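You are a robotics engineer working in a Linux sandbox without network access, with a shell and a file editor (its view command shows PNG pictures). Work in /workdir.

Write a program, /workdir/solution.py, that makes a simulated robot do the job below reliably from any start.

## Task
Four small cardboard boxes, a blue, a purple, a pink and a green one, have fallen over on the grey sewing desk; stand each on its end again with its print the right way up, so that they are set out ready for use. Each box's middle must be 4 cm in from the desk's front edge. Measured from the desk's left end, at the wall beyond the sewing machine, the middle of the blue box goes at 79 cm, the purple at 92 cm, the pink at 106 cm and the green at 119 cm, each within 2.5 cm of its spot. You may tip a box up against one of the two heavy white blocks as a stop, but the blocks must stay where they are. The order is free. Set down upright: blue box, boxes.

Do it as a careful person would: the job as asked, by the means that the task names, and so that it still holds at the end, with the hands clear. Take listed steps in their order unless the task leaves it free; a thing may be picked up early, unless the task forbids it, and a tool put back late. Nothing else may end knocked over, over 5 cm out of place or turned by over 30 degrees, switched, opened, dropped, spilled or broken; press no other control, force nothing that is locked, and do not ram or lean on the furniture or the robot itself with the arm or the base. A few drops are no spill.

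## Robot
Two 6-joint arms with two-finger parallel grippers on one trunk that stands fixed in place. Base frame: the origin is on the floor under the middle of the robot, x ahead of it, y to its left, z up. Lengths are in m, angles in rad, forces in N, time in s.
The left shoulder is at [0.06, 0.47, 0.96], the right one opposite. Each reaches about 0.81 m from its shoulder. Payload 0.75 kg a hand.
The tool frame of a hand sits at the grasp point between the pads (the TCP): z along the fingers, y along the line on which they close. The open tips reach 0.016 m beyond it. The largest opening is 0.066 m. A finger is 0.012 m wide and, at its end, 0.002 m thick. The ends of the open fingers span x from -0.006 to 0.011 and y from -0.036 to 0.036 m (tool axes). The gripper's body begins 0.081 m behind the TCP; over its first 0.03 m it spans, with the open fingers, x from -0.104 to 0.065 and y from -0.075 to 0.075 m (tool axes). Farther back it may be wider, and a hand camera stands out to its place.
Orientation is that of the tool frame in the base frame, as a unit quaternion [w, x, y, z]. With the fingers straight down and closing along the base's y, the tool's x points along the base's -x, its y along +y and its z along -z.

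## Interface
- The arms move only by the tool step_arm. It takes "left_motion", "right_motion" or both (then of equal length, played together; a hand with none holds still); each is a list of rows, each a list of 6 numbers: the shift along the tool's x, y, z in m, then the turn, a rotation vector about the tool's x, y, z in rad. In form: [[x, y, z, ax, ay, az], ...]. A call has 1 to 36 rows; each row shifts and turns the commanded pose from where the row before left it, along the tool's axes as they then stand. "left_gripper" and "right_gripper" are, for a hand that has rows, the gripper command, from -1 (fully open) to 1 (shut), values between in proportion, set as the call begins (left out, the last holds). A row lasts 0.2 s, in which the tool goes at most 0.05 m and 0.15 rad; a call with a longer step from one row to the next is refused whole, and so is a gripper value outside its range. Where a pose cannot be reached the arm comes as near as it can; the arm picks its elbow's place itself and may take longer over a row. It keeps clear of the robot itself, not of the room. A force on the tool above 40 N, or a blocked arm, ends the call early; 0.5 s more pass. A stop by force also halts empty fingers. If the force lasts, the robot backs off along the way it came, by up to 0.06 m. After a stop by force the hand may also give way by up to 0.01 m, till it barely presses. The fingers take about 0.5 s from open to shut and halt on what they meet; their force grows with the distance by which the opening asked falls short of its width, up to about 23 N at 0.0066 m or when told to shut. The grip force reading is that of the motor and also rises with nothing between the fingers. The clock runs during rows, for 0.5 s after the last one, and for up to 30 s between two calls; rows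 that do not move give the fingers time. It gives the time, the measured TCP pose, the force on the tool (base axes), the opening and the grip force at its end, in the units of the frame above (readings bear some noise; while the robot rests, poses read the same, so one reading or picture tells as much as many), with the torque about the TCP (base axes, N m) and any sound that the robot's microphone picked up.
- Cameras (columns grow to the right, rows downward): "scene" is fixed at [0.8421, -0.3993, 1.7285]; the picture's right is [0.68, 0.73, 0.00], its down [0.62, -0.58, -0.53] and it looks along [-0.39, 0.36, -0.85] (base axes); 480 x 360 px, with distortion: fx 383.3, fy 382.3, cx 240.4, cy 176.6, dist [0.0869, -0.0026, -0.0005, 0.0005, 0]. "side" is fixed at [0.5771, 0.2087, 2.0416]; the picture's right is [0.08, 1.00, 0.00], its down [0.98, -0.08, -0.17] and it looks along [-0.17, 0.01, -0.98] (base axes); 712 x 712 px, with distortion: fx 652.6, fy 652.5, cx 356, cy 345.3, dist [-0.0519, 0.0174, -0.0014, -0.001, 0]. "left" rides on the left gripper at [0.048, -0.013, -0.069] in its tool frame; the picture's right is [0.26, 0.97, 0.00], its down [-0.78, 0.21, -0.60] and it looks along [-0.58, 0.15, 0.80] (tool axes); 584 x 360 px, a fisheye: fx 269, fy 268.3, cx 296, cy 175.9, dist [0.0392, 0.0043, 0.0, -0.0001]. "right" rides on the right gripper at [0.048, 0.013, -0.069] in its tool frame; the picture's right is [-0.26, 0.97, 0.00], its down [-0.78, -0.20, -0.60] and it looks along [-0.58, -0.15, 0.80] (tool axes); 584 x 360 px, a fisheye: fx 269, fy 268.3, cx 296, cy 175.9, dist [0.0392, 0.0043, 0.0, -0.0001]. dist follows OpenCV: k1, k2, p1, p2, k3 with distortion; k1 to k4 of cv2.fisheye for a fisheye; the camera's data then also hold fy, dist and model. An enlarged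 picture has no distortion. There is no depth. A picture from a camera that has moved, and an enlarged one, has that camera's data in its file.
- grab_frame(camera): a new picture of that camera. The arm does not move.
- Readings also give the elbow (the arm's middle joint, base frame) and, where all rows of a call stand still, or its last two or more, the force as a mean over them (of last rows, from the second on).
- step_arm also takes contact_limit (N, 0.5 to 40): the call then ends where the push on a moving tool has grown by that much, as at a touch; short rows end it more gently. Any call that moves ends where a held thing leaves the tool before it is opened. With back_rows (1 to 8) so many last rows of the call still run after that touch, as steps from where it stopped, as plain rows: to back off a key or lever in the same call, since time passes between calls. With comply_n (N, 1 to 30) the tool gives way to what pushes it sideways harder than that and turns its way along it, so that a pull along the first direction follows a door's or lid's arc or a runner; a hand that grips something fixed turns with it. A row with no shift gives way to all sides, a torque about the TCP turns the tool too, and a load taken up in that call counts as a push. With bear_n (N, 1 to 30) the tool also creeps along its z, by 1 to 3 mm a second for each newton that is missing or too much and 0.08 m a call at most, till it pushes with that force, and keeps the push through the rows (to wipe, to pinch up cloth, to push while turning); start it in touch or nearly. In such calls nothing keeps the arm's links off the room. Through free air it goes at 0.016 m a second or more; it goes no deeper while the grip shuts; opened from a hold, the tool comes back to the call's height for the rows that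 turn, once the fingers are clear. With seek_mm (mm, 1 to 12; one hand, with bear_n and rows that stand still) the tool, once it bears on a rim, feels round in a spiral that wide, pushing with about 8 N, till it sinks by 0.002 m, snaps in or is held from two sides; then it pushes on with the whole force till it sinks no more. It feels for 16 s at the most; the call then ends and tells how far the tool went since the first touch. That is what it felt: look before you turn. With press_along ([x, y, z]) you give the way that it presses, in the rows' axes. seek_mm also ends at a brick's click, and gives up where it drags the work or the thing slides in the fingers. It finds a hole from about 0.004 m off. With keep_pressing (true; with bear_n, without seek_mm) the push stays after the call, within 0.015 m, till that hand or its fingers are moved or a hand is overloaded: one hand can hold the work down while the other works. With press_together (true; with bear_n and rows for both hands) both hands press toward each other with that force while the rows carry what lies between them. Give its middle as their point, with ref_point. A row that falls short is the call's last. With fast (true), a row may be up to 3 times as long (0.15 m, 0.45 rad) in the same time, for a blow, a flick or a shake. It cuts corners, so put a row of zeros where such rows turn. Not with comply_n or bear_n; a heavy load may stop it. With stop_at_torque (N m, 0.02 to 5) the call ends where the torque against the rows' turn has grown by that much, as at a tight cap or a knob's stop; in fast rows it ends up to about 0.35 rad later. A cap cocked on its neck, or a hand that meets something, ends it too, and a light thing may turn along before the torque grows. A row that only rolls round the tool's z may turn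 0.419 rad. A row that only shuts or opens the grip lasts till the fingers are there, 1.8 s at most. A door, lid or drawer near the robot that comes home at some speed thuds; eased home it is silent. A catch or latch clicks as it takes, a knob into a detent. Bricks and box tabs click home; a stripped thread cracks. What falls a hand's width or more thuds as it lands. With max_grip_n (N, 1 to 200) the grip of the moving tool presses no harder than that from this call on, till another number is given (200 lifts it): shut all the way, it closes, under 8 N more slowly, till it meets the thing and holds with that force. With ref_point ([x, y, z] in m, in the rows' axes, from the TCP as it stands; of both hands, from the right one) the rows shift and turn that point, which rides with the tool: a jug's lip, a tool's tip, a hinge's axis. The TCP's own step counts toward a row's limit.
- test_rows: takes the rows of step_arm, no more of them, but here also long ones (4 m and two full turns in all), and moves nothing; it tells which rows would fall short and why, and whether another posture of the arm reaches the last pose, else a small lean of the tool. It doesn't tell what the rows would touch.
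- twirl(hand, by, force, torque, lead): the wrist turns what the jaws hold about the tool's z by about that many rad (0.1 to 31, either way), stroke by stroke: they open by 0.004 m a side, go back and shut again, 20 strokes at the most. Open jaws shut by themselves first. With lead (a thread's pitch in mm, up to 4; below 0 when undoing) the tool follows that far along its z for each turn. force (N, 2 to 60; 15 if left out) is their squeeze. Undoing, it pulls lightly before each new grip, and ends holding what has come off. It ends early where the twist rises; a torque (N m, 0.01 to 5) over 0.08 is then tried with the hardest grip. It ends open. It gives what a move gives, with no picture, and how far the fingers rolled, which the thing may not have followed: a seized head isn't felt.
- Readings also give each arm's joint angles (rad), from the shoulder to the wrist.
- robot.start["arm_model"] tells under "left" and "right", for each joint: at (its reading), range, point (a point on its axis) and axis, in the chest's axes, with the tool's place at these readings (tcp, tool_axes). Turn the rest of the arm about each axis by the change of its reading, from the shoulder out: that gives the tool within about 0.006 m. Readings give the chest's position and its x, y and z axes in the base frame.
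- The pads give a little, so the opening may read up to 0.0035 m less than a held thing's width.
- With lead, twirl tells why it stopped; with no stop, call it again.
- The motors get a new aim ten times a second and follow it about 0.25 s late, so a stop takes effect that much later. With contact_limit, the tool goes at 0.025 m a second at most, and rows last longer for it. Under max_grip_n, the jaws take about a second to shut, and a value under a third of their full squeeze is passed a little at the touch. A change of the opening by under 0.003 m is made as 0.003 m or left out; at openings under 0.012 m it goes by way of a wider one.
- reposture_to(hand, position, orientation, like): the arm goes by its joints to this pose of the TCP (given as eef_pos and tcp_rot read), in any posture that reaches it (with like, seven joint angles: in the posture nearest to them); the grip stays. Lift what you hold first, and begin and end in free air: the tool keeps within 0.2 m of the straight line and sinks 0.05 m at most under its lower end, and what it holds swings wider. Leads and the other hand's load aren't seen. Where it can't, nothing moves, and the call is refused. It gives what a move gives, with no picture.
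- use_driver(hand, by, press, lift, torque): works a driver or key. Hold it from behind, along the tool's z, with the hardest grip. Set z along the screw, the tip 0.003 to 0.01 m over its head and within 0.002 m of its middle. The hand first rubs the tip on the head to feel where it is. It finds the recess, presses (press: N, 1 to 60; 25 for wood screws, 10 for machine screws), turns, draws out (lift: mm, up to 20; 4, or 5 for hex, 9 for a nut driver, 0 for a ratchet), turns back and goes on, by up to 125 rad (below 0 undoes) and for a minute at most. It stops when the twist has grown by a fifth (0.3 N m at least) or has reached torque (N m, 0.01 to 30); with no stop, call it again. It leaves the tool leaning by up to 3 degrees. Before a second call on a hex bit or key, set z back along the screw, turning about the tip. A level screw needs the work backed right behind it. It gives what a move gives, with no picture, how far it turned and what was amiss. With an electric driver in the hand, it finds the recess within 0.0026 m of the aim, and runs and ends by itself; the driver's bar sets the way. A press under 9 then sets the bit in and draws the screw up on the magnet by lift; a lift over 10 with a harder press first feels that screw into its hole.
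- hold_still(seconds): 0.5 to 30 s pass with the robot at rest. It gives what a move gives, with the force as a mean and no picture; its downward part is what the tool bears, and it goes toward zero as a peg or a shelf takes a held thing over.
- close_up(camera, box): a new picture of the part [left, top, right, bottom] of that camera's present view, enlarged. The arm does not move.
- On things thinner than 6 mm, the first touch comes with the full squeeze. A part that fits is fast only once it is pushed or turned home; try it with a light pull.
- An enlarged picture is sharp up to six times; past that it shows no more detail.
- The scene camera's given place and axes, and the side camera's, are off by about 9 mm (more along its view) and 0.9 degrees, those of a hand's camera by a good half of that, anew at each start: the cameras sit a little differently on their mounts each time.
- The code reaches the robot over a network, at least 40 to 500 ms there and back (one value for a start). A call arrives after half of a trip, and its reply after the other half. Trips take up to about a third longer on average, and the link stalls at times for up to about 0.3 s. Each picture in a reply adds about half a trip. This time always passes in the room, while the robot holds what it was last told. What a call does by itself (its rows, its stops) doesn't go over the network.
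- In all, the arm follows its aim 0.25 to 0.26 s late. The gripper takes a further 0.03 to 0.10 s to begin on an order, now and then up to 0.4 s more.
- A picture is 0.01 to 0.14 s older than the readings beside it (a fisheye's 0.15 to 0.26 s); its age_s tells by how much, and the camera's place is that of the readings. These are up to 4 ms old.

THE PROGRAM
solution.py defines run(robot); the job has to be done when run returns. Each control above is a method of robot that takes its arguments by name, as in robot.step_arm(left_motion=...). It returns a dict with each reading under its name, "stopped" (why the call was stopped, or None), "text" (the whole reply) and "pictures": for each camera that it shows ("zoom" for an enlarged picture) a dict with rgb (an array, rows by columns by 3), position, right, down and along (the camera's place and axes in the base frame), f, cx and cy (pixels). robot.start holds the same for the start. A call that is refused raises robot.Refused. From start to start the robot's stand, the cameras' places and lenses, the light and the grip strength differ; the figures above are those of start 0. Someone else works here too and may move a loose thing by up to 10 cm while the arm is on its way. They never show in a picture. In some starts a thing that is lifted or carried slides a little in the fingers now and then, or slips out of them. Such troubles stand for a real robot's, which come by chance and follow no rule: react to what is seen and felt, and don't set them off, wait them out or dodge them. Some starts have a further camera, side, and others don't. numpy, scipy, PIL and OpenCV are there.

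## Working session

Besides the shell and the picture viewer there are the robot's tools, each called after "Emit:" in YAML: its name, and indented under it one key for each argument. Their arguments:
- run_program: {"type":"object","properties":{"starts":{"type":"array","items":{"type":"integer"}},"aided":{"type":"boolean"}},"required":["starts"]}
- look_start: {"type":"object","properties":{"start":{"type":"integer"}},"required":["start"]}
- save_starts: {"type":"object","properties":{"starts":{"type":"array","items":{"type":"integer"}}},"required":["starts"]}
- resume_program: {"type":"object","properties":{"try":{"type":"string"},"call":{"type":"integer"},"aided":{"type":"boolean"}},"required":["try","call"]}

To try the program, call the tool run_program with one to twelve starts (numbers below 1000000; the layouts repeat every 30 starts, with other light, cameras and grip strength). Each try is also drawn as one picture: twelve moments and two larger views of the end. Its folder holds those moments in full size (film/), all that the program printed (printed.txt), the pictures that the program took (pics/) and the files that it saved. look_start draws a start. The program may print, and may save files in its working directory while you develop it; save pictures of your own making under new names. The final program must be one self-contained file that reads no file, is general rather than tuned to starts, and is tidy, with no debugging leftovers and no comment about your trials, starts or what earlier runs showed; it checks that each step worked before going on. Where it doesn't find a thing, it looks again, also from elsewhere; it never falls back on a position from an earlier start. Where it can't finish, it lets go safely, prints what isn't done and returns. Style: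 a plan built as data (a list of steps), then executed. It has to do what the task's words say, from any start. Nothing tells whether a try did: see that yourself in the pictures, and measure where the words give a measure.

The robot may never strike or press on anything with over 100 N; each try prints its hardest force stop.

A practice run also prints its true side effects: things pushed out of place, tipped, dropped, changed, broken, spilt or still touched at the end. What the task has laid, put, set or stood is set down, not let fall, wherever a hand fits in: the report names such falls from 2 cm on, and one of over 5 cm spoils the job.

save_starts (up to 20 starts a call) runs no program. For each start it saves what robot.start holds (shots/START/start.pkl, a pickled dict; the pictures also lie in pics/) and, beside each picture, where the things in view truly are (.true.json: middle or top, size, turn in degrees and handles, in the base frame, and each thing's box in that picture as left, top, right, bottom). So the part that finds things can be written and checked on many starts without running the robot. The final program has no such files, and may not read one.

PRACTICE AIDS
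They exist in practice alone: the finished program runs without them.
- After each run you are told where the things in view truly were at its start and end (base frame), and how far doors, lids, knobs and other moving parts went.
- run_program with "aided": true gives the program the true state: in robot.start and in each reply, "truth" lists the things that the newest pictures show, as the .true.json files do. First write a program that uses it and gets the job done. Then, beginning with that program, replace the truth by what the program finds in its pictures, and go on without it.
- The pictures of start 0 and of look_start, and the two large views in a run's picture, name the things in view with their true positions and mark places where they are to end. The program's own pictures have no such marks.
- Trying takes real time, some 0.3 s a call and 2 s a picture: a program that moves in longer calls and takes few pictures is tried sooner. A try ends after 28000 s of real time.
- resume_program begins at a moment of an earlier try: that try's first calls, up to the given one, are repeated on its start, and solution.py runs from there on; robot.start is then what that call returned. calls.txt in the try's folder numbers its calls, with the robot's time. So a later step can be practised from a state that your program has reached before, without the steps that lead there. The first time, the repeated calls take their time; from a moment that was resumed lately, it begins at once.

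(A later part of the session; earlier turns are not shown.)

```bash
cd /workdir; python3 -c "
import pickle, numpy as np, json, glob, os
for i in range(40):
    s=pickle.load(open(f'shots/{i}/start.pkl','rb'))
    th={}
    for f in glob.glob(f'shots/{i}/pics/*.true.json'):
        for t in json.load(open(f))['things']:
            th[(t['name'],tuple(t.get('centre',t.get('top'))))]=t
    print('START',i,list(s['pictures'].keys()), s['left_eef_pos'], s['right_eef_pos'], s['chest position'], np.round(s['pictures']['scene']['position'],2), np.round(s['pictures']['side']['position'],2) if 'side' in s['pictures'] else None)
    for k in sorted(th,key=lambda k:(k[0]=='desk front',-k[1][1])):
        t=th[k]; print('    ',{a:b for a,b in t.items() if a!='box'})
"
```

```text
START 0 ['scene', 'right', 'left', 'side'] [0.3068, 0.1777, 1.1089] [0.2685, -0.1104, 1.0668] [-0.0, -0.0, 0.9602] [ 0.84 -0.4   1.73] [0.58 0.21 2.04]
     {'name': 'fabric dye box', 'centre': [0.537, 0.176, 0.755], 'size': [0.07, 0.032, 0.105], 'yaw': -88.0, 'tilt': 90, 'foot_top_z': [0.72, 0.79]}
     {'name': 'fabric dye box', 'centre': [0.54, 0.12, 0.755], 'size': [0.07, 0.032, 0.105], 'yaw': 159.0, 'tilt': 90, 'foot_top_z': [0.72, 0.79]}
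     {'name': 'colour sheets box', 'centre': [0.54, -0.02, 0.755], 'size': [0.07, 0.032, 0.105], 'yaw': -167.0, 'tilt': 90, 'foot_top_z': [0.72, 0.79]}
     {'name': 'fabric dye box', 'centre': [0.539, -0.08, 0.755], 'size': [0.07, 0.032, 0.105], 'yaw': 88.0, 'tilt': 90, 'foot_top_z': [0.72, 0.79]}
     {'name': 'desk front', 'top': [0.47, 0.23, 0.72], 'size': [1.14, 0.24], 'yaw': -90.0}
START 1 ['scene', 'right', 'left', 'side'] [0.3504, 0.228, 1.0665] [0.2756, -0.0891, 1.0661] [-0.0001, -0.0001, 0.9599] [ 0.86 -0.25  1.79] [0.56 0.3  2.03]
     {'name': 'stitch dial', 'centre': [0.678, 0.505, 0.945], 'handles': [[0.674, 0.505, 0.945]], 'moves': 'turns', 'axis': [1.0, 0.0, 0.0], 'pivot': [0.69, 0.505, 0.945], 'now': 0.0, 'shut_open': [0.0, 180.0]}
     {'name': 'fabric-wrapped button blank', 'centre': [0.59, 0.33, 0.723], 'size': [0.022, 0.022, 0.007], 'yaw': -90.0, 'tilt': 0, 'foot_top_z': [0.72, 0.727]}
     {'name': 'clothes peg jaw', 'centre': [0.594, 0.23, 0.725], 'moves': 'turns', 'axis': [0.0, 0.0, 1.0], 'pivot': [0.589, 0.231, 0.725], 'now': -0.0, 'shut_open': [0.0, 18.0]}
     {'name': 'clothes peg', 'centre': [0.585, 0.229, 0.725], 'size': [0.072, 0.008, 0.01], 'yaw': -74.0, 'tilt': 0, 'foot_top_z': [0.72, 0.73]}
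     {'name': 'clothes peg', 'centre': [0.615, 0.229, 0.725], 'size': [0.072, 0.008, 0.01], 'yaw': -82.0, 'tilt': 0, 'foot_top_z': [0.72, 0.73]}
     {'name': 'clothes peg jaw', 'centre': [0.624, 0.228, 0.725], 'moves': 'turns', 'axis': [0.0, 0.0, 1.0], 'pivot': [0.62, 0.23, 0.725], 'now': -0.0, 'shut_open': [0.0, 18.0]}
     {'name': 'fabric dye box', 'centre': [0.487, 0.176, 0.755], 'size': [0.07, 0.032, 0.105], 'yaw': 92.0, 'tilt': 90, 'foot_top_z': [0.72, 0.79]}
     {'name': 'salt block', 'centre': [0.59, 0.15, 0.75], 'size': [0.09, 0.06, 0.06], 'yaw': -90.0, 'tilt': 0, 'foot_top_z': [0.72, 0.78]}
     {'name': 'fabric dye box', 'centre': [0.49, 0.12, 0.755], 'size': [0.07, 0.032, 0.105], 'yaw': 159.0, 'tilt': 90, 'foot_top_z': [0.72, 0.79]}
     {'name': 'colour sheets box', 'centre': [0.49, -0.02, 0.755], 'size': [0.07, 0.032, 0.105], 'yaw': -167.0, 'tilt': 90, 'foot_top_z': [0.72, 0.79]}
     {'name': 'salt block', 'centre': [0.59, -0.05, 0.75], 'size': [0.09, 0.06, 0.06], 'yaw': -90.0, 'tilt': 0, 'foot_top_z': [0.72, 0.78]}
     {'name': 'fabric dye box', 'centre': [0.489, -0.08, 0.755], 'size': [0.07, 0.032, 0.105], 'yaw': 88.0, 'tilt': 90, 'foot_top_z': [0.72, 0.79]}
     {'name': 'desk front', 'top': [0.42, 0.23, 0.72], 'size': [1.14, 0.24], 'yaw': -90.0}
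START 2 ['scene', 'right', 'left', 'side'] [0.2772, 0.0868, 1.0664] [0.3116, -0.1685, 1.0669] [-0.0003, 0.0001, 0.9601] [0.45 0.81 1.86] [0.73 0.18 1.98]
     {'name': 'fabric dye box', 'centre': [0.487, 0.126, 0.755], 'size': [0.07, 0.032, 0.105], 'yaw': 92.0, 'tilt': 90, 'foot_top_z': [0.72, 0.79]}
     {'name': 'salt block', 'centre': [0.59, 0.1, 0.75], 'size': [0.09, 0.06, 0.06], 'yaw': -90.0, 'tilt': 0, 'foot_top_z': [0.72, 0.78]}
     {'name': 'fabric dye box', 'centre': [0.49, 0.07, 0.755], 'size': [0.07, 0.032, 0.105], 'yaw': 159.0, 'tilt': 90, 'foot_top_z': [0.72, 0.79]}
     {'name': 'colour sheets box', 'centre': [0.49, -0.07, 0.755], 'size': [0.07, 0.032, 0.105], 'yaw': -167.0, 'tilt': 90, 'foot_top_z': [0.72, 0.79]}
     {'name': 'salt block', 'centre': [0.59, -0.1, 0.75], 'size': [0.09, 0.06, 0.06], 'yaw': -90.0, 'tilt': 0, 'foot_top_z': [0.72, 0.78]}
     {'name': 'fabric dye box', 'centre': [0.489, -0.13, 0.755], 'size': [0.07, 0.032, 0.105], 'yaw': 88.0, 'tilt': 90, 'foot_top_z': [0.72, 0.79]}
     {'name': 'desk front', 'top': [0.42, 0.18, 0.72], 'size': [1.14, 0.24], 'yaw': -90.0}
START 3 ['scene', 'right', 'left', 'side'] [0.3194, 0.1533, 1.0669] [0.2755, -0.0909, 1.111] [0.0001, 0.0, 0.96] [ 0.61 -0.45  1.79] [0.61 0.31 2.03]
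     {'name': 'fabric dye box', 'centre': [0.537, 0.176, 0.755], 'size': [0.07, 0.032, 0.105], 'yaw': -88.0, 'tilt': 90, 'foot_top_z': [0.72, 0.79]}
     {'name': 'fabric dye box', 'centre': [0.54, 0.12, 0.755], 'size': [0.07, 0.032, 0.105], 'yaw': 159.0, 'tilt': 90, 'foot_top_z': [0.72, 0.79]}
     {'name': 'colour sheets box', 'centre': [0.54, -0.02, 0.755], 'size': [0.07, 0.032, 0.105], 'yaw': -167.0, 'tilt': 90, 'foot_top_z': [0.72, 0.79]}
     {'name': 'fabric dye box', 'centre': [0.539, -0.08, 0.755], 'size': [0.07, 0.032, 0.105], 'yaw': 88.0, 'tilt': 90, 'foot_top_z': [0.72, 0.79]}
     {'name': 'desk front', 'top': [0.47, 0.23, 0.72], 'size': [1.14, 0.24], 'yaw': -90.0}
START 4 ['scene', 'right', 'left', 'side'] [0.3117, 0.1686, 1.0667] [0.273, -0.098, 1.0651] [-0.0001, 0.0001, 0.9599] [ 0.92 -0.79  1.8 ] [ 0.63 -0.09  1.97]
     {'name': 'clothes peg jaw', 'centre': [0.594, 0.23, 0.725], 'moves': 'turns', 'axis': [0.0, 0.0, 1.0], 'pivot': [0.589, 0.231, 0.725], 'now': -0.0, 'shut_open': [0.0, 18.0]}
     {'name': 'clothes peg', 'centre': [0.585, 0.229, 0.725], 'size': [0.072, 0.008, 0.01], 'yaw': -74.0, 'tilt': 0, 'foot_top_z': [0.72, 0.73]}
     {'name': 'fabric dye box', 'centre': [0.487, 0.176, 0.755], 'size': [0.07, 0.032, 0.105], 'yaw': -88.0, 'tilt': 90, 'foot_top_z': [0.72, 0.79]}
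     {'name': 'salt block', 'centre': [0.59, 0.15, 0.75], 'size': [0.09, 0.06, 0.06], 'yaw': -90.0, 'tilt': 0, 'foot_top_z': [0.72, 0.78]}
     {'name': 'fabric dye box', 'centre': [0.49, 0.12, 0.755], 'size': [0.07, 0.032, 0.105], 'yaw': 159.0, 'tilt': 90, 'foot_top_z': [0.72, 0.79]}
     {'name': 'colour sheets box', 'centre': [0.49, -0.02, 0.755], 'size': [0.07, 0.032, 0.105], 'yaw': -167.0, 'tilt': 90, 'foot_top_z': [0.72, 0.79]}
     {'name': 'salt block', 'centre': [0.59, -0.05, 0.75], 'size': [0.09, 0.06, 0.06], 'yaw': -90.0, 'tilt': 0, 'foot_top_z': [0.72, 0.78]}
     {'name': 'fabric dye box', 'centre': [0.489, -0.08, 0.755], 'size': [0.07, 0.032, 0.105], 'yaw': 88.0, 'tilt': 90, 'foot_top_z': [0.72, 0.79]}
     {'name': 'desk front', 'top': [0.42, 0.23, 0.72], 'size': [1.14, 0.24], 'yaw': -90.0}
START 5 ['scene', 'right', 'left', 'side'] [0.3213, 0.15, 1.0658] [0.3167, -0.1578, 1.0661] [0.0002, 0.0001, 0.96] [ 0.77 -0.42  1.76] [0.48 0.18 2.05]
     {'name': 'clothes peg jaw', 'centre': [0.594, 0.18, 0.725], 'moves': 'turns', 'axis': [0.0, 0.0, 1.0], 'pivot': [0.589, 0.181, 0.725], 'now': -0.0, 'shut_open': [0.0, 18.0]}
     {'name': 'clothes peg', 'centre': [0.585, 0.179, 0.725], 'size': [0.072, 0.008, 0.01], 'yaw': -74.0, 'tilt': 0, 'foot_top_z': [0.72, 0.73]}
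     {'name': 'clothes peg', 'centre': [0.615, 0.179, 0.725], 'size': [0.072, 0.008, 0.01], 'yaw': -82.0, 'tilt': 0, 'foot_top_z': [0.72, 0.73]}
     {'name': 'fabric dye box', 'centre': [0.487, 0.126, 0.755], 'size': [0.07, 0.032, 0.105], 'yaw': -88.0, 'tilt': 90, 'foot_top_z': [0.72, 0.79]}
     {'name': 'salt block', 'centre': [0.59, 0.1, 0.75], 'size': [0.09, 0.06, 0.06], 'yaw': -90.0, 'tilt': 0, 'foot_top_z': [0.72, 0.78]}
     {'name': 'fabric dye box', 'centre': [0.49, 0.07, 0.755], 'size': [0.07, 0.032, 0.105], 'yaw': 159.0, 'tilt': 90, 'foot_top_z': [0.72, 0.79]}
     {'name': 'colour sheets box', 'centre': [0.49, -0.07, 0.755], 'size': [0.07, 0.032, 0.105], 'yaw': -167.0, 'tilt': 90, 'foot_top_z': [0.72, 0.79]}
     {'name': 'salt block', 'centre': [0.59, -0.1, 0.75], 'size': [0.09, 0.06, 0.06], 'yaw': -90.0, 'tilt': 0, 'foot_top_z': [0.72, 0.78]}
     {'name': 'fabric dye box', 'centre': [0.489, -0.13, 0.755], 'size': [0.07, 0.032, 0.105], 'yaw': 1.0, 'tilt': 90, 'foot_top_z': [0.72, 0.79]}
     {'name': 'desk front', 'top': [0.42, 0.18, 0.72], 'size': [1.14, 0.24], 'yaw': -90.0}
START 6 ['scene', 'right', 'left', 'side'] [0.3073, 0.1764, 1.0664] [0.2764, -0.0879, 1.094] [0.0, 0.0001, 0.9601] [ 0.72 -0.64  1.53] [0.61 0.03 2.02]
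     {'name': 'fabric dye box', 'centre': [0.537, 0.176, 0.755], 'size': [0.07, 0.032, 0.105], 'yaw': 92.0, 'tilt': 90, 'foot_top_z': [0.72, 0.79]}
     {'name': 'fabric dye box', 'centre': [0.54, 0.12, 0.755], 'size': [0.07, 0.032, 0.105], 'yaw': 159.0, 'tilt': 90, 'foot_top_z': [0.72, 0.79]}
     {'name': 'colour sheets box', 'centre': [0.54, -0.02, 0.755], 'size': [0.07, 0.032, 0.105], 'yaw': -167.0, 'tilt': 90, 'foot_top_z': [0.72, 0.79]}
     {'name': 'fabric dye box', 'centre': [0.539, -0.08, 0.755], 'size': [0.07, 0.032, 0.105], 'yaw': 88.0, 'tilt': 90, 'foot_top_z': [0.72, 0.79]}
     {'name': 'desk front', 'top': [0.47, 0.23, 0.72], 'size': [1.14, 0.24], 'yaw': -90.0}
START 7 ['scene', 'right', 'left', 'side'] [0.3592, 0.2152, 1.0666] [0.2696, -0.1081, 1.1059] [-0.0, 0.0001, 0.96] [ 0.73 -0.54  1.64] [-0.08  0.13  1.98]
     {'name': 'stitch dial', 'centre': [0.678, 0.505, 0.945], 'handles': [[0.674, 0.505, 0.945]], 'moves': 'turns', 'axis': [1.0, 0.0, 0.0], 'pivot': [0.69, 0.505, 0.945], 'now': 0.0, 'shut_open': [0.0, 180.0]}
     {'name': 'fabric-wrapped button blank', 'centre': [0.59, 0.33, 0.723], 'size': [0.022, 0.022, 0.007], 'yaw': -90.0, 'tilt': 0, 'foot_top_z': [0.72, 0.727]}
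     {'name': 'clothes peg jaw', 'centre': [0.594, 0.23, 0.725], 'moves': 'turns', 'axis': [0.0, 0.0, 1.0], 'pivot': [0.589, 0.231, 0.725], 'now': -0.0, 'shut_open': [0.0, 18.0]}
     {'name': 'clothes peg', 'centre': [0.645, 0.23, 0.725], 'size': [0.072, 0.008, 0.01], 'yaw': -90.0, 'tilt': 0, 'foot_top_z': [0.72, 0.73]}
     {'name': 'clothes peg', 'centre': [0.585, 0.229, 0.725], 'size': [0.072, 0.008, 0.01], 'yaw': -74.0, 'tilt': 0, 'foot_top_z': [0.72, 0.73]}
     {'name': 'clothes peg', 'centre': [0.615, 0.229, 0.725], 'size': [0.072, 0.008, 0.01], 'yaw': -82.0, 'tilt': 0, 'foot_top_z': [0.72, 0.73]}
     {'name': 'clothes peg jaw', 'centre': [0.624, 0.228, 0.725], 'moves': 'turns', 'axis': [0.0, 0.0, 1.0], 'pivot': [0.62, 0.23, 0.725], 'now': -0.0, 'shut_open': [0.0, 18.0]}
     {'name': 'fabric dye box', 'centre': [0.487, 0.176, 0.755], 'size': [0.07, 0.032, 0.105], 'yaw': -88.0, 'tilt': 90, 'foot_top_z': [0.72, 0.79]}
     {'name': 'salt block', 'centre': [0.59, 0.15, 0.75], 'size': [0.09, 0.06, 0.06], 'yaw': -90.0, 'tilt': 0, 'foot_top_z': [0.72, 0.78]}
     {'name': 'fabric dye box', 'centre': [0.49, 0.12, 0.755], 'size': [0.07, 0.032, 0.105], 'yaw': 159.0, 'tilt': 90, 'foot_top_z': [0.72, 0.79]}
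     {'name': 'colour sheets box', 'centre': [0.49, -0.02, 0.755], 'size': [0.07, 0.032, 0.105], 'yaw': -167.0, 'tilt': 90, 'foot_top_z': [0.72, 0.79]}
     {'name': 'fabric dye box', 'centre': [0.489, -0.08, 0.755], 'size': [0.07, 0.032, 0.105], 'yaw': 88.0, 'tilt': 90, 'foot_top_z': [0.72, 0.79]}
     {'name': 'desk front', 'top': [0.42, 0.23, 0.72], 'size': [1.14, 0.24], 'yaw': -90.0}
START 8 ['scene', 'right', 'left', 'side'] [0.2714, 0.1031, 1.0666] [0.2691, -0.1073, 1.0667] [-0.0, 0.0, 0.96] [ 0.51 -0.55  1.76] [0.44 0.28 2.05]
     {'name': 'fabric dye box', 'centre': [0.487, 0.126, 0.755], 'size': [0.07, 0.032, 0.105], 'yaw': -88.0, 'tilt': 90, 'foot_top_z': [0.72, 0.79]}
     {'name': 'salt block', 'centre': [0.59, 0.1, 0.75], 'size': [0.09, 0.06, 0.06], 'yaw': -90.0, 'tilt': 0, 'foot_top_z': [0.72, 0.78]}
     {'name': 'fabric dye box', 'centre': [0.49, 0.07, 0.755], 'size': [0.07, 0.032, 0.105], 'yaw': 159.0, 'tilt': 90, 'foot_top_z': [0.72, 0.79]}
     {'name': 'colour sheets box', 'centre': [0.49, -0.07, 0.755], 'size': [0.07, 0.032, 0.105], 'yaw': -167.0, 'tilt': 90, 'foot_top_z': [0.72, 0.79]}
     {'name': 'salt block', 'centre': [0.59, -0.1, 0.75], 'size': [0.09, 0.06, 0.06], 'yaw': -90.0, 'tilt': 0, 'foot_top_z': [0.72, 0.78]}
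     {'name': 'fabric dye box', 'centre': [0.489, -0.13, 0.755], 'size': [0.07, 0.032, 0.105], 'yaw': 88.0, 'tilt': 90, 'foot_top_z': [0.72, 0.79]}
     {'name': 'desk front', 'top': [0.42, 0.18, 0.72], 'size': [1.14, 0.24], 'yaw': -90.0}
START 9 ['scene', 'right', 'left', 'side'] [0.3107, 0.1704, 1.0668] [0.2803, -0.0748, 1.0653] [0.0, 0.0, 0.96] [ 0.94 -0.43  1.63] [0.65 0.26 2.02]
     {'name': 'fabric dye box', 'centre': [0.537, 0.176, 0.755], 'size': [0.07, 0.032, 0.105], 'yaw': 92.0, 'tilt': 90, 'foot_top_z': [0.72, 0.79]}
     {'name': 'fabric dye box', 'centre': [0.54, 0.12, 0.755], 'size': [0.07, 0.032, 0.105], 'yaw': 159.0, 'tilt': 90, 'foot_top_z': [0.72, 0.79]}
     {'name': 'colour sheets box', 'centre': [0.54, -0.02, 0.755], 'size': [0.07, 0.032, 0.105], 'yaw': -167.0, 'tilt': 90, 'foot_top_z': [0.72, 0.79]}
     {'name': 'fabric dye box', 'centre': [0.539, -0.08, 0.755], 'size': [0.07, 0.032, 0.105], 'yaw': 88.0, 'tilt': 90, 'foot_top_z': [0.72, 0.79]}
     {'name': 'desk front', 'top': [0.47, 0.23, 0.72], 'size': [1.14, 0.24], 'yaw': -90.0}
START 10 ['scene', 'right', 'left', 'side'] [0.3131, 0.1665, 1.0893] [0.2828, -0.0629, 1.0652] [-0.0001, 0.0, 0.9599] [ 0.55 -0.45  1.79] [0.59 0.34 2.02]
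     {'name': 'fabric dye box', 'centre': [0.487, 0.176, 0.755], 'size': [0.07, 0.032, 0.105], 'yaw': -88.0, 'tilt': 90, 'foot_top_z': [0.72, 0.79]}
     {'name': 'salt block', 'centre': [0.59, 0.15, 0.75], 'size': [0.09, 0.06, 0.06], 'yaw': -90.0, 'tilt': 0, 'foot_top_z': [0.72, 0.78]}
     {'name': 'fabric dye box', 'centre': [0.49, 0.12, 0.755], 'size': [0.07, 0.032, 0.105], 'yaw': 159.0, 'tilt': 90, 'foot_top_z': [0.72, 0.79]}
     {'name': 'colour sheets box', 'centre': [0.49, -0.02, 0.755], 'size': [0.07, 0.032, 0.105], 'yaw': -167.0, 'tilt': 90, 'foot_top_z': [0.72, 0.79]}
     {'name': 'salt block', 'centre': [0.59, -0.05, 0.75], 'size': [0.09, 0.06, 0.06], 'yaw': -90.0, 'tilt': 0, 'foot_top_z': [0.72, 0.78]}
     {'name': 'fabric dye box', 'centre': [0.489, -0.08, 0.755], 'size': [0.07, 0.032, 0.105], 'yaw': 88.0, 'tilt': 90, 'foot_top_z': [0.72, 0.79]}
     {'name': 'desk front', 'top': [0.42, 0.23, 0.72], 'size': [1.14, 0.24], 'yaw': -90.0}
START 11 ['scene', 'right', 'left', 'side'] [0.3138, 0.1649, 1.0658] [0.2745, -0.0926, 1.1005] [-0.0, -0.0, 0.9602] [ 0.58 -1.06  1.66] [ 0.47 -0.05  2.03]
     {'name': 'clothes peg jaw', 'centre': [0.594, 0.18, 0.725], 'moves': 'turns', 'axis': [0.0, 0.0, 1.0], 'pivot': [0.589, 0.181, 0.725], 'now': -0.0, 'shut_open': [0.0, 18.0]}
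     {'name': 'clothes peg', 'centre': [0.585, 0.179, 0.725], 'size': [0.072, 0.008, 0.01], 'yaw': -74.0, 'tilt': 0, 'foot_top_z': [0.72, 0.73]}
     {'name': 'fabric dye box', 'centre': [0.487, 0.126, 0.755], 'size': [0.07, 0.032, 0.105], 'yaw': -88.0, 'tilt': 90, 'foot_top_z': [0.72, 0.79]}
     {'name': 'salt block', 'centre': [0.59, 0.1, 0.75], 'size': [0.09, 0.06, 0.06], 'yaw': -90.0, 'tilt': 0, 'foot_top_z': [0.72, 0.78]}
     {'name': 'fabric dye box', 'centre': [0.49, 0.07, 0.755], 'size': [0.07, 0.032, 0.105], 'yaw': 159.0, 'tilt': 90, 'foot_top_z': [0.72, 0.79]}
     {'name': 'colour sheets box', 'centre': [0.49, -0.07, 0.755], 'size': [0.07, 0.032, 0.105], 'yaw': -167.0, 'tilt': 90, 'foot_top_z': [0.72, 0.79]}
< truncated lines 105-253 >
...foot_top_z': [0.72, 0.79]}
     {'name': 'salt block', 'centre': [0.59, -0.1, 0.75], 'size': [0.09, 0.06, 0.06], 'yaw': -90.0, 'tilt': 0, 'foot_top_z': [0.72, 0.78]}
     {'name': 'fabric dye box', 'centre': [0.489, -0.13, 0.755], 'size': [0.07, 0.032, 0.105], 'yaw': 88.0, 'tilt': 90, 'foot_top_z': [0.72, 0.79]}
     {'name': 'desk front', 'top': [0.42, 0.18, 0.72], 'size': [1.14, 0.24], 'yaw': -90.0}
START 29 ['scene', 'right', 'left', 'side'] [0.2775, 0.0862, 1.1068] [0.3101, -0.1709, 1.0663] [0.0003, -0.0, 0.9601] [ 0.55 -0.7   1.58] [0.33 0.27 2.06]
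     {'name': 'fabric dye box', 'centre': [0.487, 0.126, 0.755], 'size': [0.07, 0.032, 0.105], 'yaw': 92.0, 'tilt': 90, 'foot_top_z': [0.72, 0.79]}
     {'name': 'fabric dye box', 'centre': [0.49, 0.07, 0.755], 'size': [0.07, 0.032, 0.105], 'yaw': 159.0, 'tilt': 90, 'foot_top_z': [0.72, 0.79]}
     {'name': 'colour sheets box', 'centre': [0.49, -0.07, 0.755], 'size': [0.07, 0.032, 0.105], 'yaw': -167.0, 'tilt': 90, 'foot_top_z': [0.72, 0.79]}
     {'name': 'salt block', 'centre': [0.59, -0.1, 0.75], 'size': [0.09, 0.06, 0.06], 'yaw': -90.0, 'tilt': 0, 'foot_top_z': [0.72, 0.78]}
     {'name': 'fabric dye box', 'centre': [0.489, -0.13, 0.755], 'size': [0.07, 0.032, 0.105], 'yaw': 88.0, 'tilt': 90, 'foot_top_z': [0.72, 0.79]}
     {'name': 'desk front', 'top': [0.42, 0.18, 0.72], 'size': [1.14, 0.24], 'yaw': -90.0}
START 30 ['scene', 'right', 'left', 'side'] [0.3812, 0.2448, 1.0661] [0.2675, -0.1125, 1.0671] [0.0001, -0.0, 0.9599] [ 0.95 -0.4   1.65] [0.65 0.01 2.  ]
     {'name': 'stitch dial', 'centre': [0.728, 0.505, 0.945], 'handles': [[0.724, 0.505, 0.945]], 'moves': 'turns', 'axis': [1.0, 0.0, 0.0], 'pivot': [0.74, 0.505, 0.945], 'now': 0.0, 'shut_open': [0.0, 180.0]}
     {'name': 'fabric-wrapped button blank', 'centre': [0.64, 0.33, 0.723], 'size': [0.022, 0.022, 0.007], 'yaw': -90.0, 'tilt': 0, 'foot_top_z': [0.72, 0.727]}
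     {'name': 'clothes peg jaw', 'centre': [0.644, 0.23, 0.725], 'moves': 'turns', 'axis': [0.0, 0.0, 1.0], 'pivot': [0.639, 0.231, 0.725], 'now': -0.0, 'shut_open': [0.0, 18.0]}
     {'name': 'clothes peg', 'centre': [0.635, 0.229, 0.725], 'size': [0.072, 0.008, 0.01], 'yaw': -74.0, 'tilt': 0, 'foot_top_z': [0.72, 0.73]}
     {'name': 'clothes peg', 'centre': [0.665, 0.229, 0.725], 'size': [0.072, 0.008, 0.01], 'yaw': -82.0, 'tilt': 0, 'foot_top_z': [0.72, 0.73]}
     {'name': 'clothes peg jaw', 'centre': [0.674, 0.228, 0.725], 'moves': 'turns', 'axis': [0.0, 0.0, 1.0], 'pivot': [0.67, 0.23, 0.725], 'now': -0.0, 'shut_open': [0.0, 18.0]}
     {'name': 'fabric dye box', 'centre': [0.537, 0.176, 0.755], 'size': [0.07, 0.032, 0.105], 'yaw': 92.0, 'tilt': 90, 'foot_top_z': [0.72, 0.79]}
     {'name': 'salt block', 'centre': [0.64, 0.15, 0.75], 'size': [0.09, 0.06, 0.06], 'yaw': -90.0, 'tilt': 0, 'foot_top_z': [0.72, 0.78]}
     {'name': 'fabric dye box', 'centre': [0.54, 0.12, 0.755], 'size': [0.07, 0.032, 0.105], 'yaw': 159.0, 'tilt': 90, 'foot_top_z': [0.72, 0.79]}
     {'name': 'colour sheets box', 'centre': [0.54, -0.02, 0.755], 'size': [0.07, 0.032, 0.105], 'yaw': -167.0, 'tilt': 90, 'foot_top_z': [0.72, 0.79]}
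     {'name': 'fabric dye box', 'centre': [0.539, -0.08, 0.755], 'size': [0.07, 0.032, 0.105], 'yaw': 88.0, 'tilt': 90, 'foot_top_z': [0.72, 0.79]}
     {'name': 'desk front', 'top': [0.47, 0.23, 0.72], 'size': [1.14, 0.24], 'yaw': -90.0}
START 31 ['scene', 'right', 'left', 'side'] [0.3087, 0.1735, 1.0665] [0.2838, -0.0594, 1.0911] [0.0001, 0.0001, 0.96] [ 0.79 -0.45  1.68] [0.48 0.41 2.04]
     {'name': 'clothes peg', 'centre': [0.585, 0.229, 0.725], 'size': [0.072, 0.008, 0.01], 'yaw': -74.0, 'tilt': 0, 'foot_top_z': [0.72, 0.73]}
     {'name': 'fabric dye box', 'centre': [0.487, 0.176, 0.755], 'size': [0.07, 0.032, 0.105], 'yaw': -88.0, 'tilt': 90, 'foot_top_z': [0.72, 0.79]}
     {'name': 'salt block', 'centre': [0.59, 0.15, 0.75], 'size': [0.09, 0.06, 0.06], 'yaw': -90.0, 'tilt': 0, 'foot_top_z': [0.72, 0.78]}
     {'name': 'fabric dye box', 'centre': [0.49, 0.12, 0.755], 'size': [0.07, 0.032, 0.105], 'yaw': 159.0, 'tilt': 90, 'foot_top_z': [0.72, 0.79]}
     {'name': 'colour sheets box', 'centre': [0.49, -0.02, 0.755], 'size': [0.07, 0.032, 0.105], 'yaw': -167.0, 'tilt': 90, 'foot_top_z': [0.72, 0.79]}
     {'name': 'fabric dye box', 'centre': [0.489, -0.08, 0.755], 'size': [0.07, 0.032, 0.105], 'yaw': 88.0, 'tilt': 90, 'foot_top_z': [0.72, 0.79]}
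     {'name': 'desk front', 'top': [0.42, 0.23, 0.72], 'size': [1.14, 0.24], 'yaw': -90.0}
START 32 ['scene', 'right', 'left', 'side'] [0.268, 0.1109, 1.0666] [0.2764, -0.0882, 1.0657] [-0.0002, -0.0, 0.96] [ 0.66 -0.53  1.72] [0.61 0.24 2.02]
     {'name': 'fabric dye box', 'centre': [0.487, 0.126, 0.755], 'size': [0.07, 0.032, 0.105], 'yaw': 92.0, 'tilt': 90, 'foot_top_z': [0.72, 0.79]}
     {'name': 'salt block', 'centre': [0.59, 0.1, 0.75], 'size': [0.09, 0.06, 0.06], 'yaw': -90.0, 'tilt': 0, 'foot_top_z': [0.72, 0.78]}
     {'name': 'fabric dye box', 'centre': [0.49, 0.07, 0.755], 'size': [0.07, 0.032, 0.105], 'yaw': 159.0, 'tilt': 90, 'foot_top_z': [0.72, 0.79]}
     {'name': 'colour sheets box', 'centre': [0.49, -0.07, 0.755], 'size': [0.07, 0.032, 0.105], 'yaw': -167.0, 'tilt': 90, 'foot_top_z': [0.72, 0.79]}
     {'name': 'salt block', 'centre': [0.59, -0.1, 0.75], 'size': [0.09, 0.06, 0.06], 'yaw': -90.0, 'tilt': 0, 'foot_top_z': [0.72, 0.78]}
     {'name': 'fabric dye box', 'centre': [0.489, -0.13, 0.755], 'size': [0.07, 0.032, 0.105], 'yaw': 1.0, 'tilt': 90, 'foot_top_z': [0.72, 0.79]}
     {'name': 'desk front', 'top': [0.42, 0.18, 0.72], 'size': [1.14, 0.24], 'yaw': -90.0}
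START 33 ['scene', 'right', 'left', 'side'] [0.3701, 0.2495, 1.0674] [0.2786, -0.0804, 1.1021] [-0.0001, -0.0001, 0.96] [0.66 0.88 1.8 ] [-0.01  0.1   1.99]
     {'name': 'fabric-wrapped button blank', 'centre': [0.64, 0.33, 0.723], 'size': [0.022, 0.022, 0.007], 'yaw': -90.0, 'tilt': 0, 'foot_top_z': [0.72, 0.727]}
     {'name': 'clothes peg jaw', 'centre': [0.644, 0.23, 0.725], 'moves': 'turns', 'axis': [0.0, 0.0, 1.0], 'pivot': [0.639, 0.231, 0.725], 'now': -0.0, 'shut_open': [0.0, 18.0]}
     {'name': 'clothes peg', 'centre': [0.635, 0.229, 0.725], 'size': [0.072, 0.008, 0.01], 'yaw': -74.0, 'tilt': 0, 'foot_top_z': [0.72, 0.73]}
     {'name': 'fabric dye box', 'centre': [0.537, 0.176, 0.755], 'size': [0.07, 0.032, 0.105], 'yaw': 92.0, 'tilt': 90, 'foot_top_z': [0.72, 0.79]}
     {'name': 'salt block', 'centre': [0.64, 0.15, 0.75], 'size': [0.09, 0.06, 0.06], 'yaw': -90.0, 'tilt': 0, 'foot_top_z': [0.72, 0.78]}
     {'name': 'fabric dye box', 'centre': [0.54, 0.12, 0.755], 'size': [0.07, 0.032, 0.105], 'yaw': 159.0, 'tilt': 90, 'foot_top_z': [0.72, 0.79]}
     {'name': 'colour sheets box', 'centre': [0.54, -0.02, 0.755], 'size': [0.07, 0.032, 0.105], 'yaw': -167.0, 'tilt': 90, 'foot_top_z': [0.72, 0.79]}
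     {'name': 'fabric dye box', 'centre': [0.539, -0.08, 0.755], 'size': [0.07, 0.032, 0.105], 'yaw': 1.0, 'tilt': 90, 'foot_top_z': [0.72, 0.79]}
     {'name': 'desk front', 'top': [0.47, 0.23, 0.72], 'size': [1.14, 0.24], 'yaw': -90.0}
START 34 ['scene', 'right', 'left', 'side'] [0.3129, 0.1663, 1.0665] [0.2761, -0.0877, 1.065] [0.0001, -0.0002, 0.96] [ 0.8  -0.54  1.57] [0.6  0.37 2.01]
     {'name': 'clothes peg jaw', 'centre': [0.594, 0.23, 0.725], 'moves': 'turns', 'axis': [0.0, 0.0, 1.0], 'pivot': [0.589, 0.231, 0.725], 'now': -0.0, 'shut_open': [0.0, 18.0]}
     {'name': 'clothes peg', 'centre': [0.585, 0.229, 0.725], 'size': [0.072, 0.008, 0.01], 'yaw': -74.0, 'tilt': 0, 'foot_top_z': [0.72, 0.73]}
     {'name': 'fabric dye box', 'centre': [0.487, 0.176, 0.755], 'size': [0.07, 0.032, 0.105], 'yaw': 92.0, 'tilt': 90, 'foot_top_z': [0.72, 0.79]}
     {'name': 'salt block', 'centre': [0.59, 0.15, 0.75], 'size': [0.09, 0.06, 0.06], 'yaw': -90.0, 'tilt': 0, 'foot_top_z': [0.72, 0.78]}
     {'name': 'fabric dye box', 'centre': [0.49, 0.12, 0.755], 'size': [0.07, 0.032, 0.105], 'yaw': 159.0, 'tilt': 90, 'foot_top_z': [0.72, 0.79]}
     {'name': 'colour sheets box', 'centre': [0.49, -0.02, 0.755], 'size': [0.07, 0.032, 0.105], 'yaw': -167.0, 'tilt': 90, 'foot_top_z': [0.72, 0.79]}
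     {'name': 'salt block', 'centre': [0.59, -0.05, 0.75], 'size': [0.09, 0.06, 0.06], 'yaw': -90.0, 'tilt': 0, 'foot_top_z': [0.72, 0.78]}
     {'name': 'fabric dye box', 'centre': [0.489, -0.08, 0.755], 'size': [0.07, 0.032, 0.105], 'yaw': 88.0, 'tilt': 90, 'foot_top_z': [0.72, 0.79]}
     {'name': 'desk front', 'top': [0.42, 0.23, 0.72], 'size': [1.14, 0.24], 'yaw': -90.0}
START 35 ['scene', 'right', 'left', 'side'] [0.319, 0.154, 1.0656] [0.3199, -0.1521, 1.0666] [0.0, 0.0, 0.9602] [ 0.61 -0.54  1.74] [0.55 0.17 2.04]
     {'name': 'clothes peg jaw', 'centre': [0.594, 0.18, 0.725], 'moves': 'turns', 'axis': [0.0, 0.0, 1.0], 'pivot': [0.589, 0.181, 0.725], 'now': -0.0, 'shut_open': [0.0, 18.0]}
     {'name': 'clothes peg', 'centre': [0.585, 0.179, 0.725], 'size': [0.072, 0.008, 0.01], 'yaw': -74.0, 'tilt': 0, 'foot_top_z': [0.72, 0.73]}
     {'name': 'clothes peg', 'centre': [0.615, 0.179, 0.725], 'size': [0.072, 0.008, 0.01], 'yaw': -82.0, 'tilt': 0, 'foot_top_z': [0.72, 0.73]}
     {'name': 'fabric dye box', 'centre': [0.487, 0.126, 0.755], 'size': [0.07, 0.032, 0.105], 'yaw': 92.0, 'tilt': 90, 'foot_top_z': [0.72, 0.79]}
     {'name': 'salt block', 'centre': [0.59, 0.1, 0.75], 'size': [0.09, 0.06, 0.06], 'yaw': -90.0, 'tilt': 0, 'foot_top_z': [0.72, 0.78]}
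     {'name': 'fabric dye box', 'centre': [0.49, 0.07, 0.755], 'size': [0.07, 0.032, 0.105], 'yaw': 159.0, 'tilt': 90, 'foot_top_z': [0.72, 0.79]}
     {'name': 'colour sheets box', 'centre': [0.49, -0.07, 0.755], 'size': [0.07, 0.032, 0.105], 'yaw': -167.0, 'tilt': 90, 'foot_top_z': [0.72, 0.79]}
     {'name': 'salt block', 'centre': [0.59, -0.1, 0.75], 'size': [0.09, 0.06, 0.06], 'yaw': -90.0, 'tilt': 0, 'foot_top_z': [0.72, 0.78]}
     {'name': 'fabric dye box', 'centre': [0.489, -0.13, 0.755], 'size': [0.07, 0.032, 0.105], 'yaw': 88.0, 'tilt': 90, 'foot_top_z': [0.72, 0.79]}
     {'name': 'desk front', 'top': [0.42, 0.18, 0.72], 'size': [1.14, 0.24], 'yaw': -90.0}
START 36 ['scene', 'right', 'left', 'side'] [0.3143, 0.1646, 1.1206] [0.2814, -0.0702, 1.0658] [-0.0001, -0.0001, 0.96] [ 0.49 -0.53  1.74] [0.57 0.51 2.01]
     {'name': 'fabric dye box', 'centre': [0.537, 0.176, 0.755], 'size': [0.07, 0.032, 0.105], 'yaw': 92.0, 'tilt': 90, 'foot_top_z': [0.72, 0.79]}
     {'name': 'fabric dye box', 'centre': [0.54, 0.12, 0.755], 'size': [0.07, 0.032, 0.105], 'yaw': 159.0, 'tilt': 90, 'foot_top_z': [0.72, 0.79]}
     {'name': 'colour sheets box', 'centre': [0.54, -0.02, 0.755], 'size': [0.07, 0.032, 0.105], 'yaw': -167.0, 'tilt': 90, 'foot_top_z': [0.72, 0.79]}
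     {'name': 'fabric dye box', 'centre': [0.539, -0.08, 0.755], 'size': [0.07, 0.032, 0.105], 'yaw': 88.0, 'tilt': 90, 'foot_top_z': [0.72, 0.79]}
     {'name': 'desk front', 'top': [0.47, 0.23, 0.72], 'size': [1.14, 0.24], 'yaw': -90.0}
START 37 ['scene', 'right', 'left', 'side'] [0.3426, 0.2412, 1.0668] [0.2798, -0.0763, 1.0651] [-0.0, 0.0, 0.9602] [ 0.88 -0.59  2.01] [0.62 0.15 2.01]
     {'name': 'stitch dial', 'centre': [0.678, 0.505, 0.945], 'handles': [[0.674, 0.505, 0.945]], 'moves': 'turns', 'axis': [1.0, 0.0, 0.0], 'pivot': [0.69, 0.505, 0.945], 'now': 0.0, 'shut_open': [0.0, 180.0]}
     {'name': 'fabric-wrapped button blank', 'centre': [0.59, 0.33, 0.723], 'size': [0.022, 0.022, 0.007], 'yaw': -90.0, 'tilt': 0, 'foot_top_z': [0.72, 0.727]}
     {'name': 'clothes peg jaw', 'centre': [0.594, 0.23, 0.725], 'moves': 'turns', 'axis': [0.0, 0.0, 1.0], 'pivot': [0.589, 0.231, 0.725], 'now': -0.0, 'shut_open': [0.0, 18.0]}
     {'name': 'clothes peg', 'centre': [0.585, 0.229, 0.725], 'size': [0.072, 0.008, 0.01], 'yaw': -74.0, 'tilt': 0, 'foot_top_z': [0.72, 0.73]}
     {'name': 'clothes peg', 'centre': [0.615, 0.229, 0.725], 'size': [0.072, 0.008, 0.01], 'yaw': -82.0, 'tilt': 0, 'foot_top_z': [0.72, 0.73]}
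     {'name': 'clothes peg jaw', 'centre': [0.624, 0.228, 0.725], 'moves': 'turns', 'axis': [0.0, 0.0, 1.0], 'pivot': [0.62, 0.23, 0.725], 'now': -0.0, 'shut_open': [0.0, 18.0]}
     {'name': 'fabric dye box', 'centre': [0.487, 0.176, 0.755], 'size': [0.07, 0.032, 0.105], 'yaw': 92.0, 'tilt': 90, 'foot_top_z': [0.72, 0.79]}
     {'name': 'salt block', 'centre': [0.59, 0.15, 0.75], 'size': [0.09, 0.06, 0.06], 'yaw': -90.0, 'tilt': 0, 'foot_top_z': [0.72, 0.78]}
     {'name': 'fabric dye box', 'centre': [0.49, 0.12, 0.755], 'size': [0.07, 0.032, 0.105], 'yaw': 159.0, 'tilt': 90, 'foot_top_z': [0.72, 0.79]}
     {'name': 'colour sheets box', 'centre': [0.49, -0.02, 0.755], 'size': [0.07, 0.032, 0.105], 'yaw': -167.0, 'tilt': 90, 'foot_top_z': [0.72, 0.79]}
     {'name': 'salt block', 'centre': [0.59, -0.05, 0.75], 'size': [0.09, 0.06, 0.06], 'yaw': -90.0, 'tilt': 0, 'foot_top_z': [0.72, 0.78]}
     {'name': 'fabric dye box', 'centre': [0.489, -0.08, 0.755], 'size': [0.07, 0.032, 0.105], 'yaw': 88.0, 'tilt': 90, 'foot_top_z': [0.72, 0.79]}
     {'name': 'desk front', 'top': [0.42, 0.23, 0.72], 'size': [1.14, 0.24], 'yaw': -90.0}
START 38 ['scene', 'right', 'left', 'side'] [0.2723, 0.0996, 1.0657] [0.2738, -0.0956, 1.0955] [0.0001, -0.0, 0.9601] [ 0.57 -0.93  1.85] [0.41 0.25 2.06]
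     {'name': 'fabric dye box', 'centre': [0.487, 0.126, 0.755], 'size': [0.07, 0.032, 0.105], 'yaw': -88.0, 'tilt': 90, 'foot_top_z': [0.72, 0.79]}
     {'name': 'salt block', 'centre': [0.59, 0.1, 0.75], 'size': [0.09, 0.06, 0.06], 'yaw': -90.0, 'tilt': 0, 'foot_top_z': [0.72, 0.78]}
     {'name': 'fabric dye box', 'centre': [0.49, 0.07, 0.755], 'size': [0.07, 0.032, 0.105], 'yaw': 159.0, 'tilt': 90, 'foot_top_z': [0.72, 0.79]}
     {'name': 'colour sheets box', 'centre': [0.49, -0.07, 0.755], 'size': [0.07, 0.032, 0.105], 'yaw': -167.0, 'tilt': 90, 'foot_top_z': [0.72, 0.79]}
     {'name': 'fabric dye box', 'centre': [0.489, -0.13, 0.755], 'size': [0.07, 0.032, 0.105], 'yaw': 1.0, 'tilt': 90, 'foot_top_z': [0.72, 0.79]}
     {'name': 'desk front', 'top': [0.42, 0.18, 0.72], 'size': [1.14, 0.24], 'yaw': -90.0}
START 39 ['scene', 'right', 'left', 'side'] [0.2606, 0.1282, 1.0971] [0.2697, -0.1072, 1.066] [-0.0001, 0.0002, 0.9601] [ 0.4  -0.66  1.6 ] [0.62 0.3  2.03]
     {'name': 'fabric dye box', 'centre': [0.537, 0.176, 0.755], 'size': [0.07, 0.032, 0.105], 'yaw': -88.0, 'tilt': 90, 'foot_top_z': [0.72, 0.79]}
     {'name': 'fabric dye box', 'centre': [0.54, 0.12, 0.755], 'size': [0.07, 0.032, 0.105], 'yaw': 159.0, 'tilt': 90, 'foot_top_z': [0.72, 0.79]}
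     {'name': 'colour sheets box', 'centre': [0.54, -0.02, 0.755], 'size': [0.07, 0.032, 0.105], 'yaw': -167.0, 'tilt': 90, 'foot_top_z': [0.72, 0.79]}
     {'name': 'fabric dye box', 'centre': [0.539, -0.08, 0.755], 'size': [0.07, 0.032, 0.105], 'yaw': 88.0, 'tilt': 90, 'foot_top_z': [0.72, 0.79]}
     {'name': 'desk front', 'top': [0.47, 0.23, 0.72], 'size': [1.14, 0.24], 'yaw': -90.0}
```

```bash
cd /workdir; mkdir -p tools view; cat > tools/common.py <<'E'
import pickle, json, glob, numpy as np
def load(i):
    return pickle.load(open(f'/workdir/shots/{i}/start.pkl','rb'))
def truth(i):
    th={}
    for f in glob.glob(f'/workdir/shots/{i}/pics/*.true.json'):
        for t in json.load(open(f))['things']:
            th[(t['name'],tuple(t.get('centre',t.get('top'))))]=t
    return list(th.values())
def boxes(i):
    return sorted([t for t in truth(i) if t['name'].endswith(' box') and t.get('size')==[0.07,0.032,0.105]],key=lambda t:-t['centre'][1])
E
python3 -c "
import sys; sys.path.insert(0,'tools')
from common import *
names=set()
for i in range(40):
    s=load(i); th=truth(i)
    for t in th: names.add(t['name'])
    d=[t for t in th if t['name']=='desk front'][0]
    print(i,'side' in s['pictures'], d['top'], [(t['centre'][:2],t['yaw']) for t in boxes(i)])
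print(names)
"
python3 -c "
import sys; sys.path.insert(0,'tools')
from common import *
import cv2
ims=[load(i)['pictures']['scene']['rgb'] for i in range(12)]
m=np.vstack([np.hstack(ims[r*4:r*4+4]) for r in range(3)])
cv2.imwrite('view/scenes.png',m[:,:,::-1])
ims=[cv2.resize(load(i)['pictures']['side']['rgb'],(480,480),interpolation=cv2.INTER_AREA) for i in range(8)]
m=np.vstack([np.hstack(ims[r*4:r*4+4]) for r in range(2)])
cv2.imwrite('view/sides.png',m[:,:,::-1])
"
```

```text
0 True [0.47, 0.23, 0.72] [([0.537, 0.176], -88.0), ([0.54, 0.12], 159.0), ([0.54, -0.02], -167.0), ([0.539, -0.08], 88.0)]
1 True [0.42, 0.23, 0.72] [([0.487, 0.176], 92.0), ([0.49, 0.12], 159.0), ([0.49, -0.02], -167.0), ([0.489, -0.08], 88.0)]
2 True [0.42, 0.18, 0.72] [([0.487, 0.126], 92.0), ([0.49, 0.07], 159.0), ([0.49, -0.07], -167.0), ([0.489, -0.13], 88.0)]
3 True [0.47, 0.23, 0.72] [([0.537, 0.176], -88.0), ([0.54, 0.12], 159.0), ([0.54, -0.02], -167.0), ([0.539, -0.08], 88.0)]
4 True [0.42, 0.23, 0.72] [([0.487, 0.176], -88.0), ([0.49, 0.12], 159.0), ([0.49, -0.02], -167.0), ([0.489, -0.08], 88.0)]
5 True [0.42, 0.18, 0.72] [([0.487, 0.126], -88.0), ([0.49, 0.07], 159.0), ([0.49, -0.07], -167.0), ([0.489, -0.13], 1.0)]
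6 True [0.47, 0.23, 0.72] [([0.537, 0.176], 92.0), ([0.54, 0.12], 159.0), ([0.54, -0.02], -167.0), ([0.539, -0.08], 88.0)]
7 True [0.42, 0.23, 0.72] [([0.487, 0.176], -88.0), ([0.49, 0.12], 159.0), ([0.49, -0.02], -167.0), ([0.489, -0.08], 88.0)]
8 True [0.42, 0.18, 0.72] [([0.487, 0.126], -88.0), ([0.49, 0.07], 159.0), ([0.49, -0.07], -167.0), ([0.489, -0.13], 88.0)]
9 True [0.47, 0.23, 0.72] [([0.537, 0.176], 92.0), ([0.54, 0.12], 159.0), ([0.54, -0.02], -167.0), ([0.539, -0.08], 88.0)]
10 True [0.42, 0.23, 0.72] [([0.487, 0.176], -88.0), ([0.49, 0.12], 159.0), ([0.49, -0.02], -167.0), ([0.489, -0.08], 88.0)]
11 True [0.42, 0.18, 0.72] [([0.487, 0.126], -88.0), ([0.49, 0.07], 159.0), ([0.49, -0.07], -167.0), ([0.489, -0.13], 88.0)]
12 True [0.42, 0.23, 0.72] [([0.487, 0.176], 92.0), ([0.49, 0.12], 159.0), ([0.49, -0.02], -167.0), ([0.489, -0.08], 88.0)]
13 True [0.42, 0.18, 0.72] [([0.487, 0.126], -88.0), ([0.49, 0.07], 159.0), ([0.49, -0.07], -167.0), ([0.489, -0.13], 88.0)]
14 True [0.42, 0.23, 0.72] [([0.487, 0.176], 92.0), ([0.49, 0.12], 159.0), ([0.49, -0.02], -167.0), ([0.489, -0.08], 88.0)]
15 True [0.42, 0.18, 0.72] [([0.487, 0.126], -88.0), ([0.49, 0.07], 159.0), ([0.49, -0.07], -167.0), ([0.489, -0.13], 88.0)]
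16 True [0.42, 0.23, 0.72] [([0.487, 0.176], -88.0), ([0.49, 0.12], 159.0), ([0.49, -0.02], -167.0), ([0.489, -0.08], 1.0)]
17 True [0.42, 0.18, 0.72] [([0.487, 0.126], -88.0), ([0.49, 0.07], 159.0), ([0.49, -0.07], -167.0), ([0.489, -0.13], 88.0)]
18 True [0.42, 0.18, 0.72] [([0.487, 0.126], 92.0), ([0.49, 0.07], 159.0), ([0.49, -0.07], -167.0), ([0.489, -0.13], 88.0)]
19 True [0.42, 0.18, 0.72] [([0.487, 0.126], -88.0), ([0.49, 0.07], 159.0), ([0.49, -0.07], -167.0), ([0.489, -0.13], 88.0)]
20 True [0.42, 0.18, 0.72] [([0.487, 0.126], 92.0), ([0.49, 0.07], 159.0), ([0.49, -0.07], -167.0), ([0.489, -0.13], 88.0)]
21 True [0.42, 0.18, 0.72] [([0.487, 0.126], 92.0), ([0.49, 0.07], 159.0), ([0.49, -0.07], -167.0), ([0.489, -0.13], 88.0)]
22 True [0.42, 0.18, 0.72] [([0.487, 0.126], 92.0), ([0.49, 0.07], 159.0), ([0.49, -0.07], -167.0), ([0.489, -0.13], 88.0)]
23 True [0.42, 0.18, 0.72] [([0.487, 0.126], 92.0), ([0.49, 0.07], 159.0), ([0.49, -0.07], -167.0), ([0.489, -0.13], 88.0)]
24 True [0.42, 0.18, 0.72] [([0.487, 0.126], 92.0), ([0.49, 0.07], 159.0), ([0.49, -0.07], -167.0), ([0.489, -0.13], 88.0)]
25 True [0.42, 0.18, 0.72] [([0.487, 0.126], 92.0), ([0.49, 0.07], 159.0), ([0.49, -0.07], -167.0), ([0.489, -0.13], 88.0)]
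26 True [0.42, 0.18, 0.72] [([0.487, 0.126], -88.0), ([0.49, 0.07], 159.0), ([0.49, -0.07], -167.0), ([0.489, -0.13], 88.0)]
27 True [0.42, 0.18, 0.72] [([0.487, 0.126], -88.0), ([0.49, 0.07], 159.0), ([0.49, -0.07], -167.0), ([0.489, -0.13], 88.0)]
28 True [0.42, 0.18, 0.72] [([0.487, 0.126], -88.0), ([0.49, 0.07], 159.0), ([0.49, -0.07], -167.0), ([0.489, -0.13], 88.0)]
29 True [0.42, 0.18, 0.72] [([0.487, 0.126], 92.0), ([0.49, 0.07], 159.0), ([0.49, -0.07], -167.0), ([0.489, -0.13], 88.0)]
30 True [0.47, 0.23, 0.72] [([0.537, 0.176], 92.0), ([0.54, 0.12], 159.0), ([0.54, -0.02], -167.0), ([0.539, -0.08], 88.0)]
31 True [0.42, 0.23, 0.72] [([0.487, 0.176], -88.0), ([0.49, 0.12], 159.0), ([0.49, -0.02], -167.0), ([0.489, -0.08], 88.0)]
32 True [0.42, 0.18, 0.72] [([0.487, 0.126], 92.0), ([0.49, 0.07], 159.0), ([0.49, -0.07], -167.0), ([0.489, -0.13], 1.0)]
33 True [0.47, 0.23, 0.72] [([0.537, 0.176], 92.0), ([0.54, 0.12], 159.0), ([0.54, -0.02], -167.0), ([0.539, -0.08], 1.0)]
34 True [0.42, 0.23, 0.72] [([0.487, 0.176], 92.0), ([0.49, 0.12], 159.0), ([0.49, -0.02], -167.0), ([0.489, -0.08], 88.0)]
35 True [0.42, 0.18, 0.72] [([0.487, 0.126], 92.0), ([0.49, 0.07], 159.0), ([0.49, -0.07], -167.0), ([0.489, -0.13], 88.0)]
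36 True [0.47, 0.23, 0.72] [([0.537, 0.176], 92.0), ([0.54, 0.12], 159.0), ([0.54, -0.02], -167.0), ([0.539, -0.08], 88.0)]
37 True [0.42, 0.23, 0.72] [([0.487, 0.176], 92.0), ([0.49, 0.12], 159.0), ([0.49, -0.02], -167.0), ([0.489, -0.08], 88.0)]
38 True [0.42, 0.18, 0.72] [([0.487, 0.126], -88.0), ([0.49, 0.07], 159.0), ([0.49, -0.07], -167.0), ([0.489, -0.13], 1.0)]
39 True [0.47, 0.23, 0.72] [([0.537, 0.176], -88.0), ([0.54, 0.12], 159.0), ([0.54, -0.02], -167.0), ([0.539, -0.08], 88.0)]
{'clothes peg jaw', 'fabric dye box', 'fabric-wrapped button blank', 'desk front', 'sewing machine handwheel', 'empty bobbin', 'salt block', 'stitch dial', 'clothes peg', 'colour sheets box'}
```

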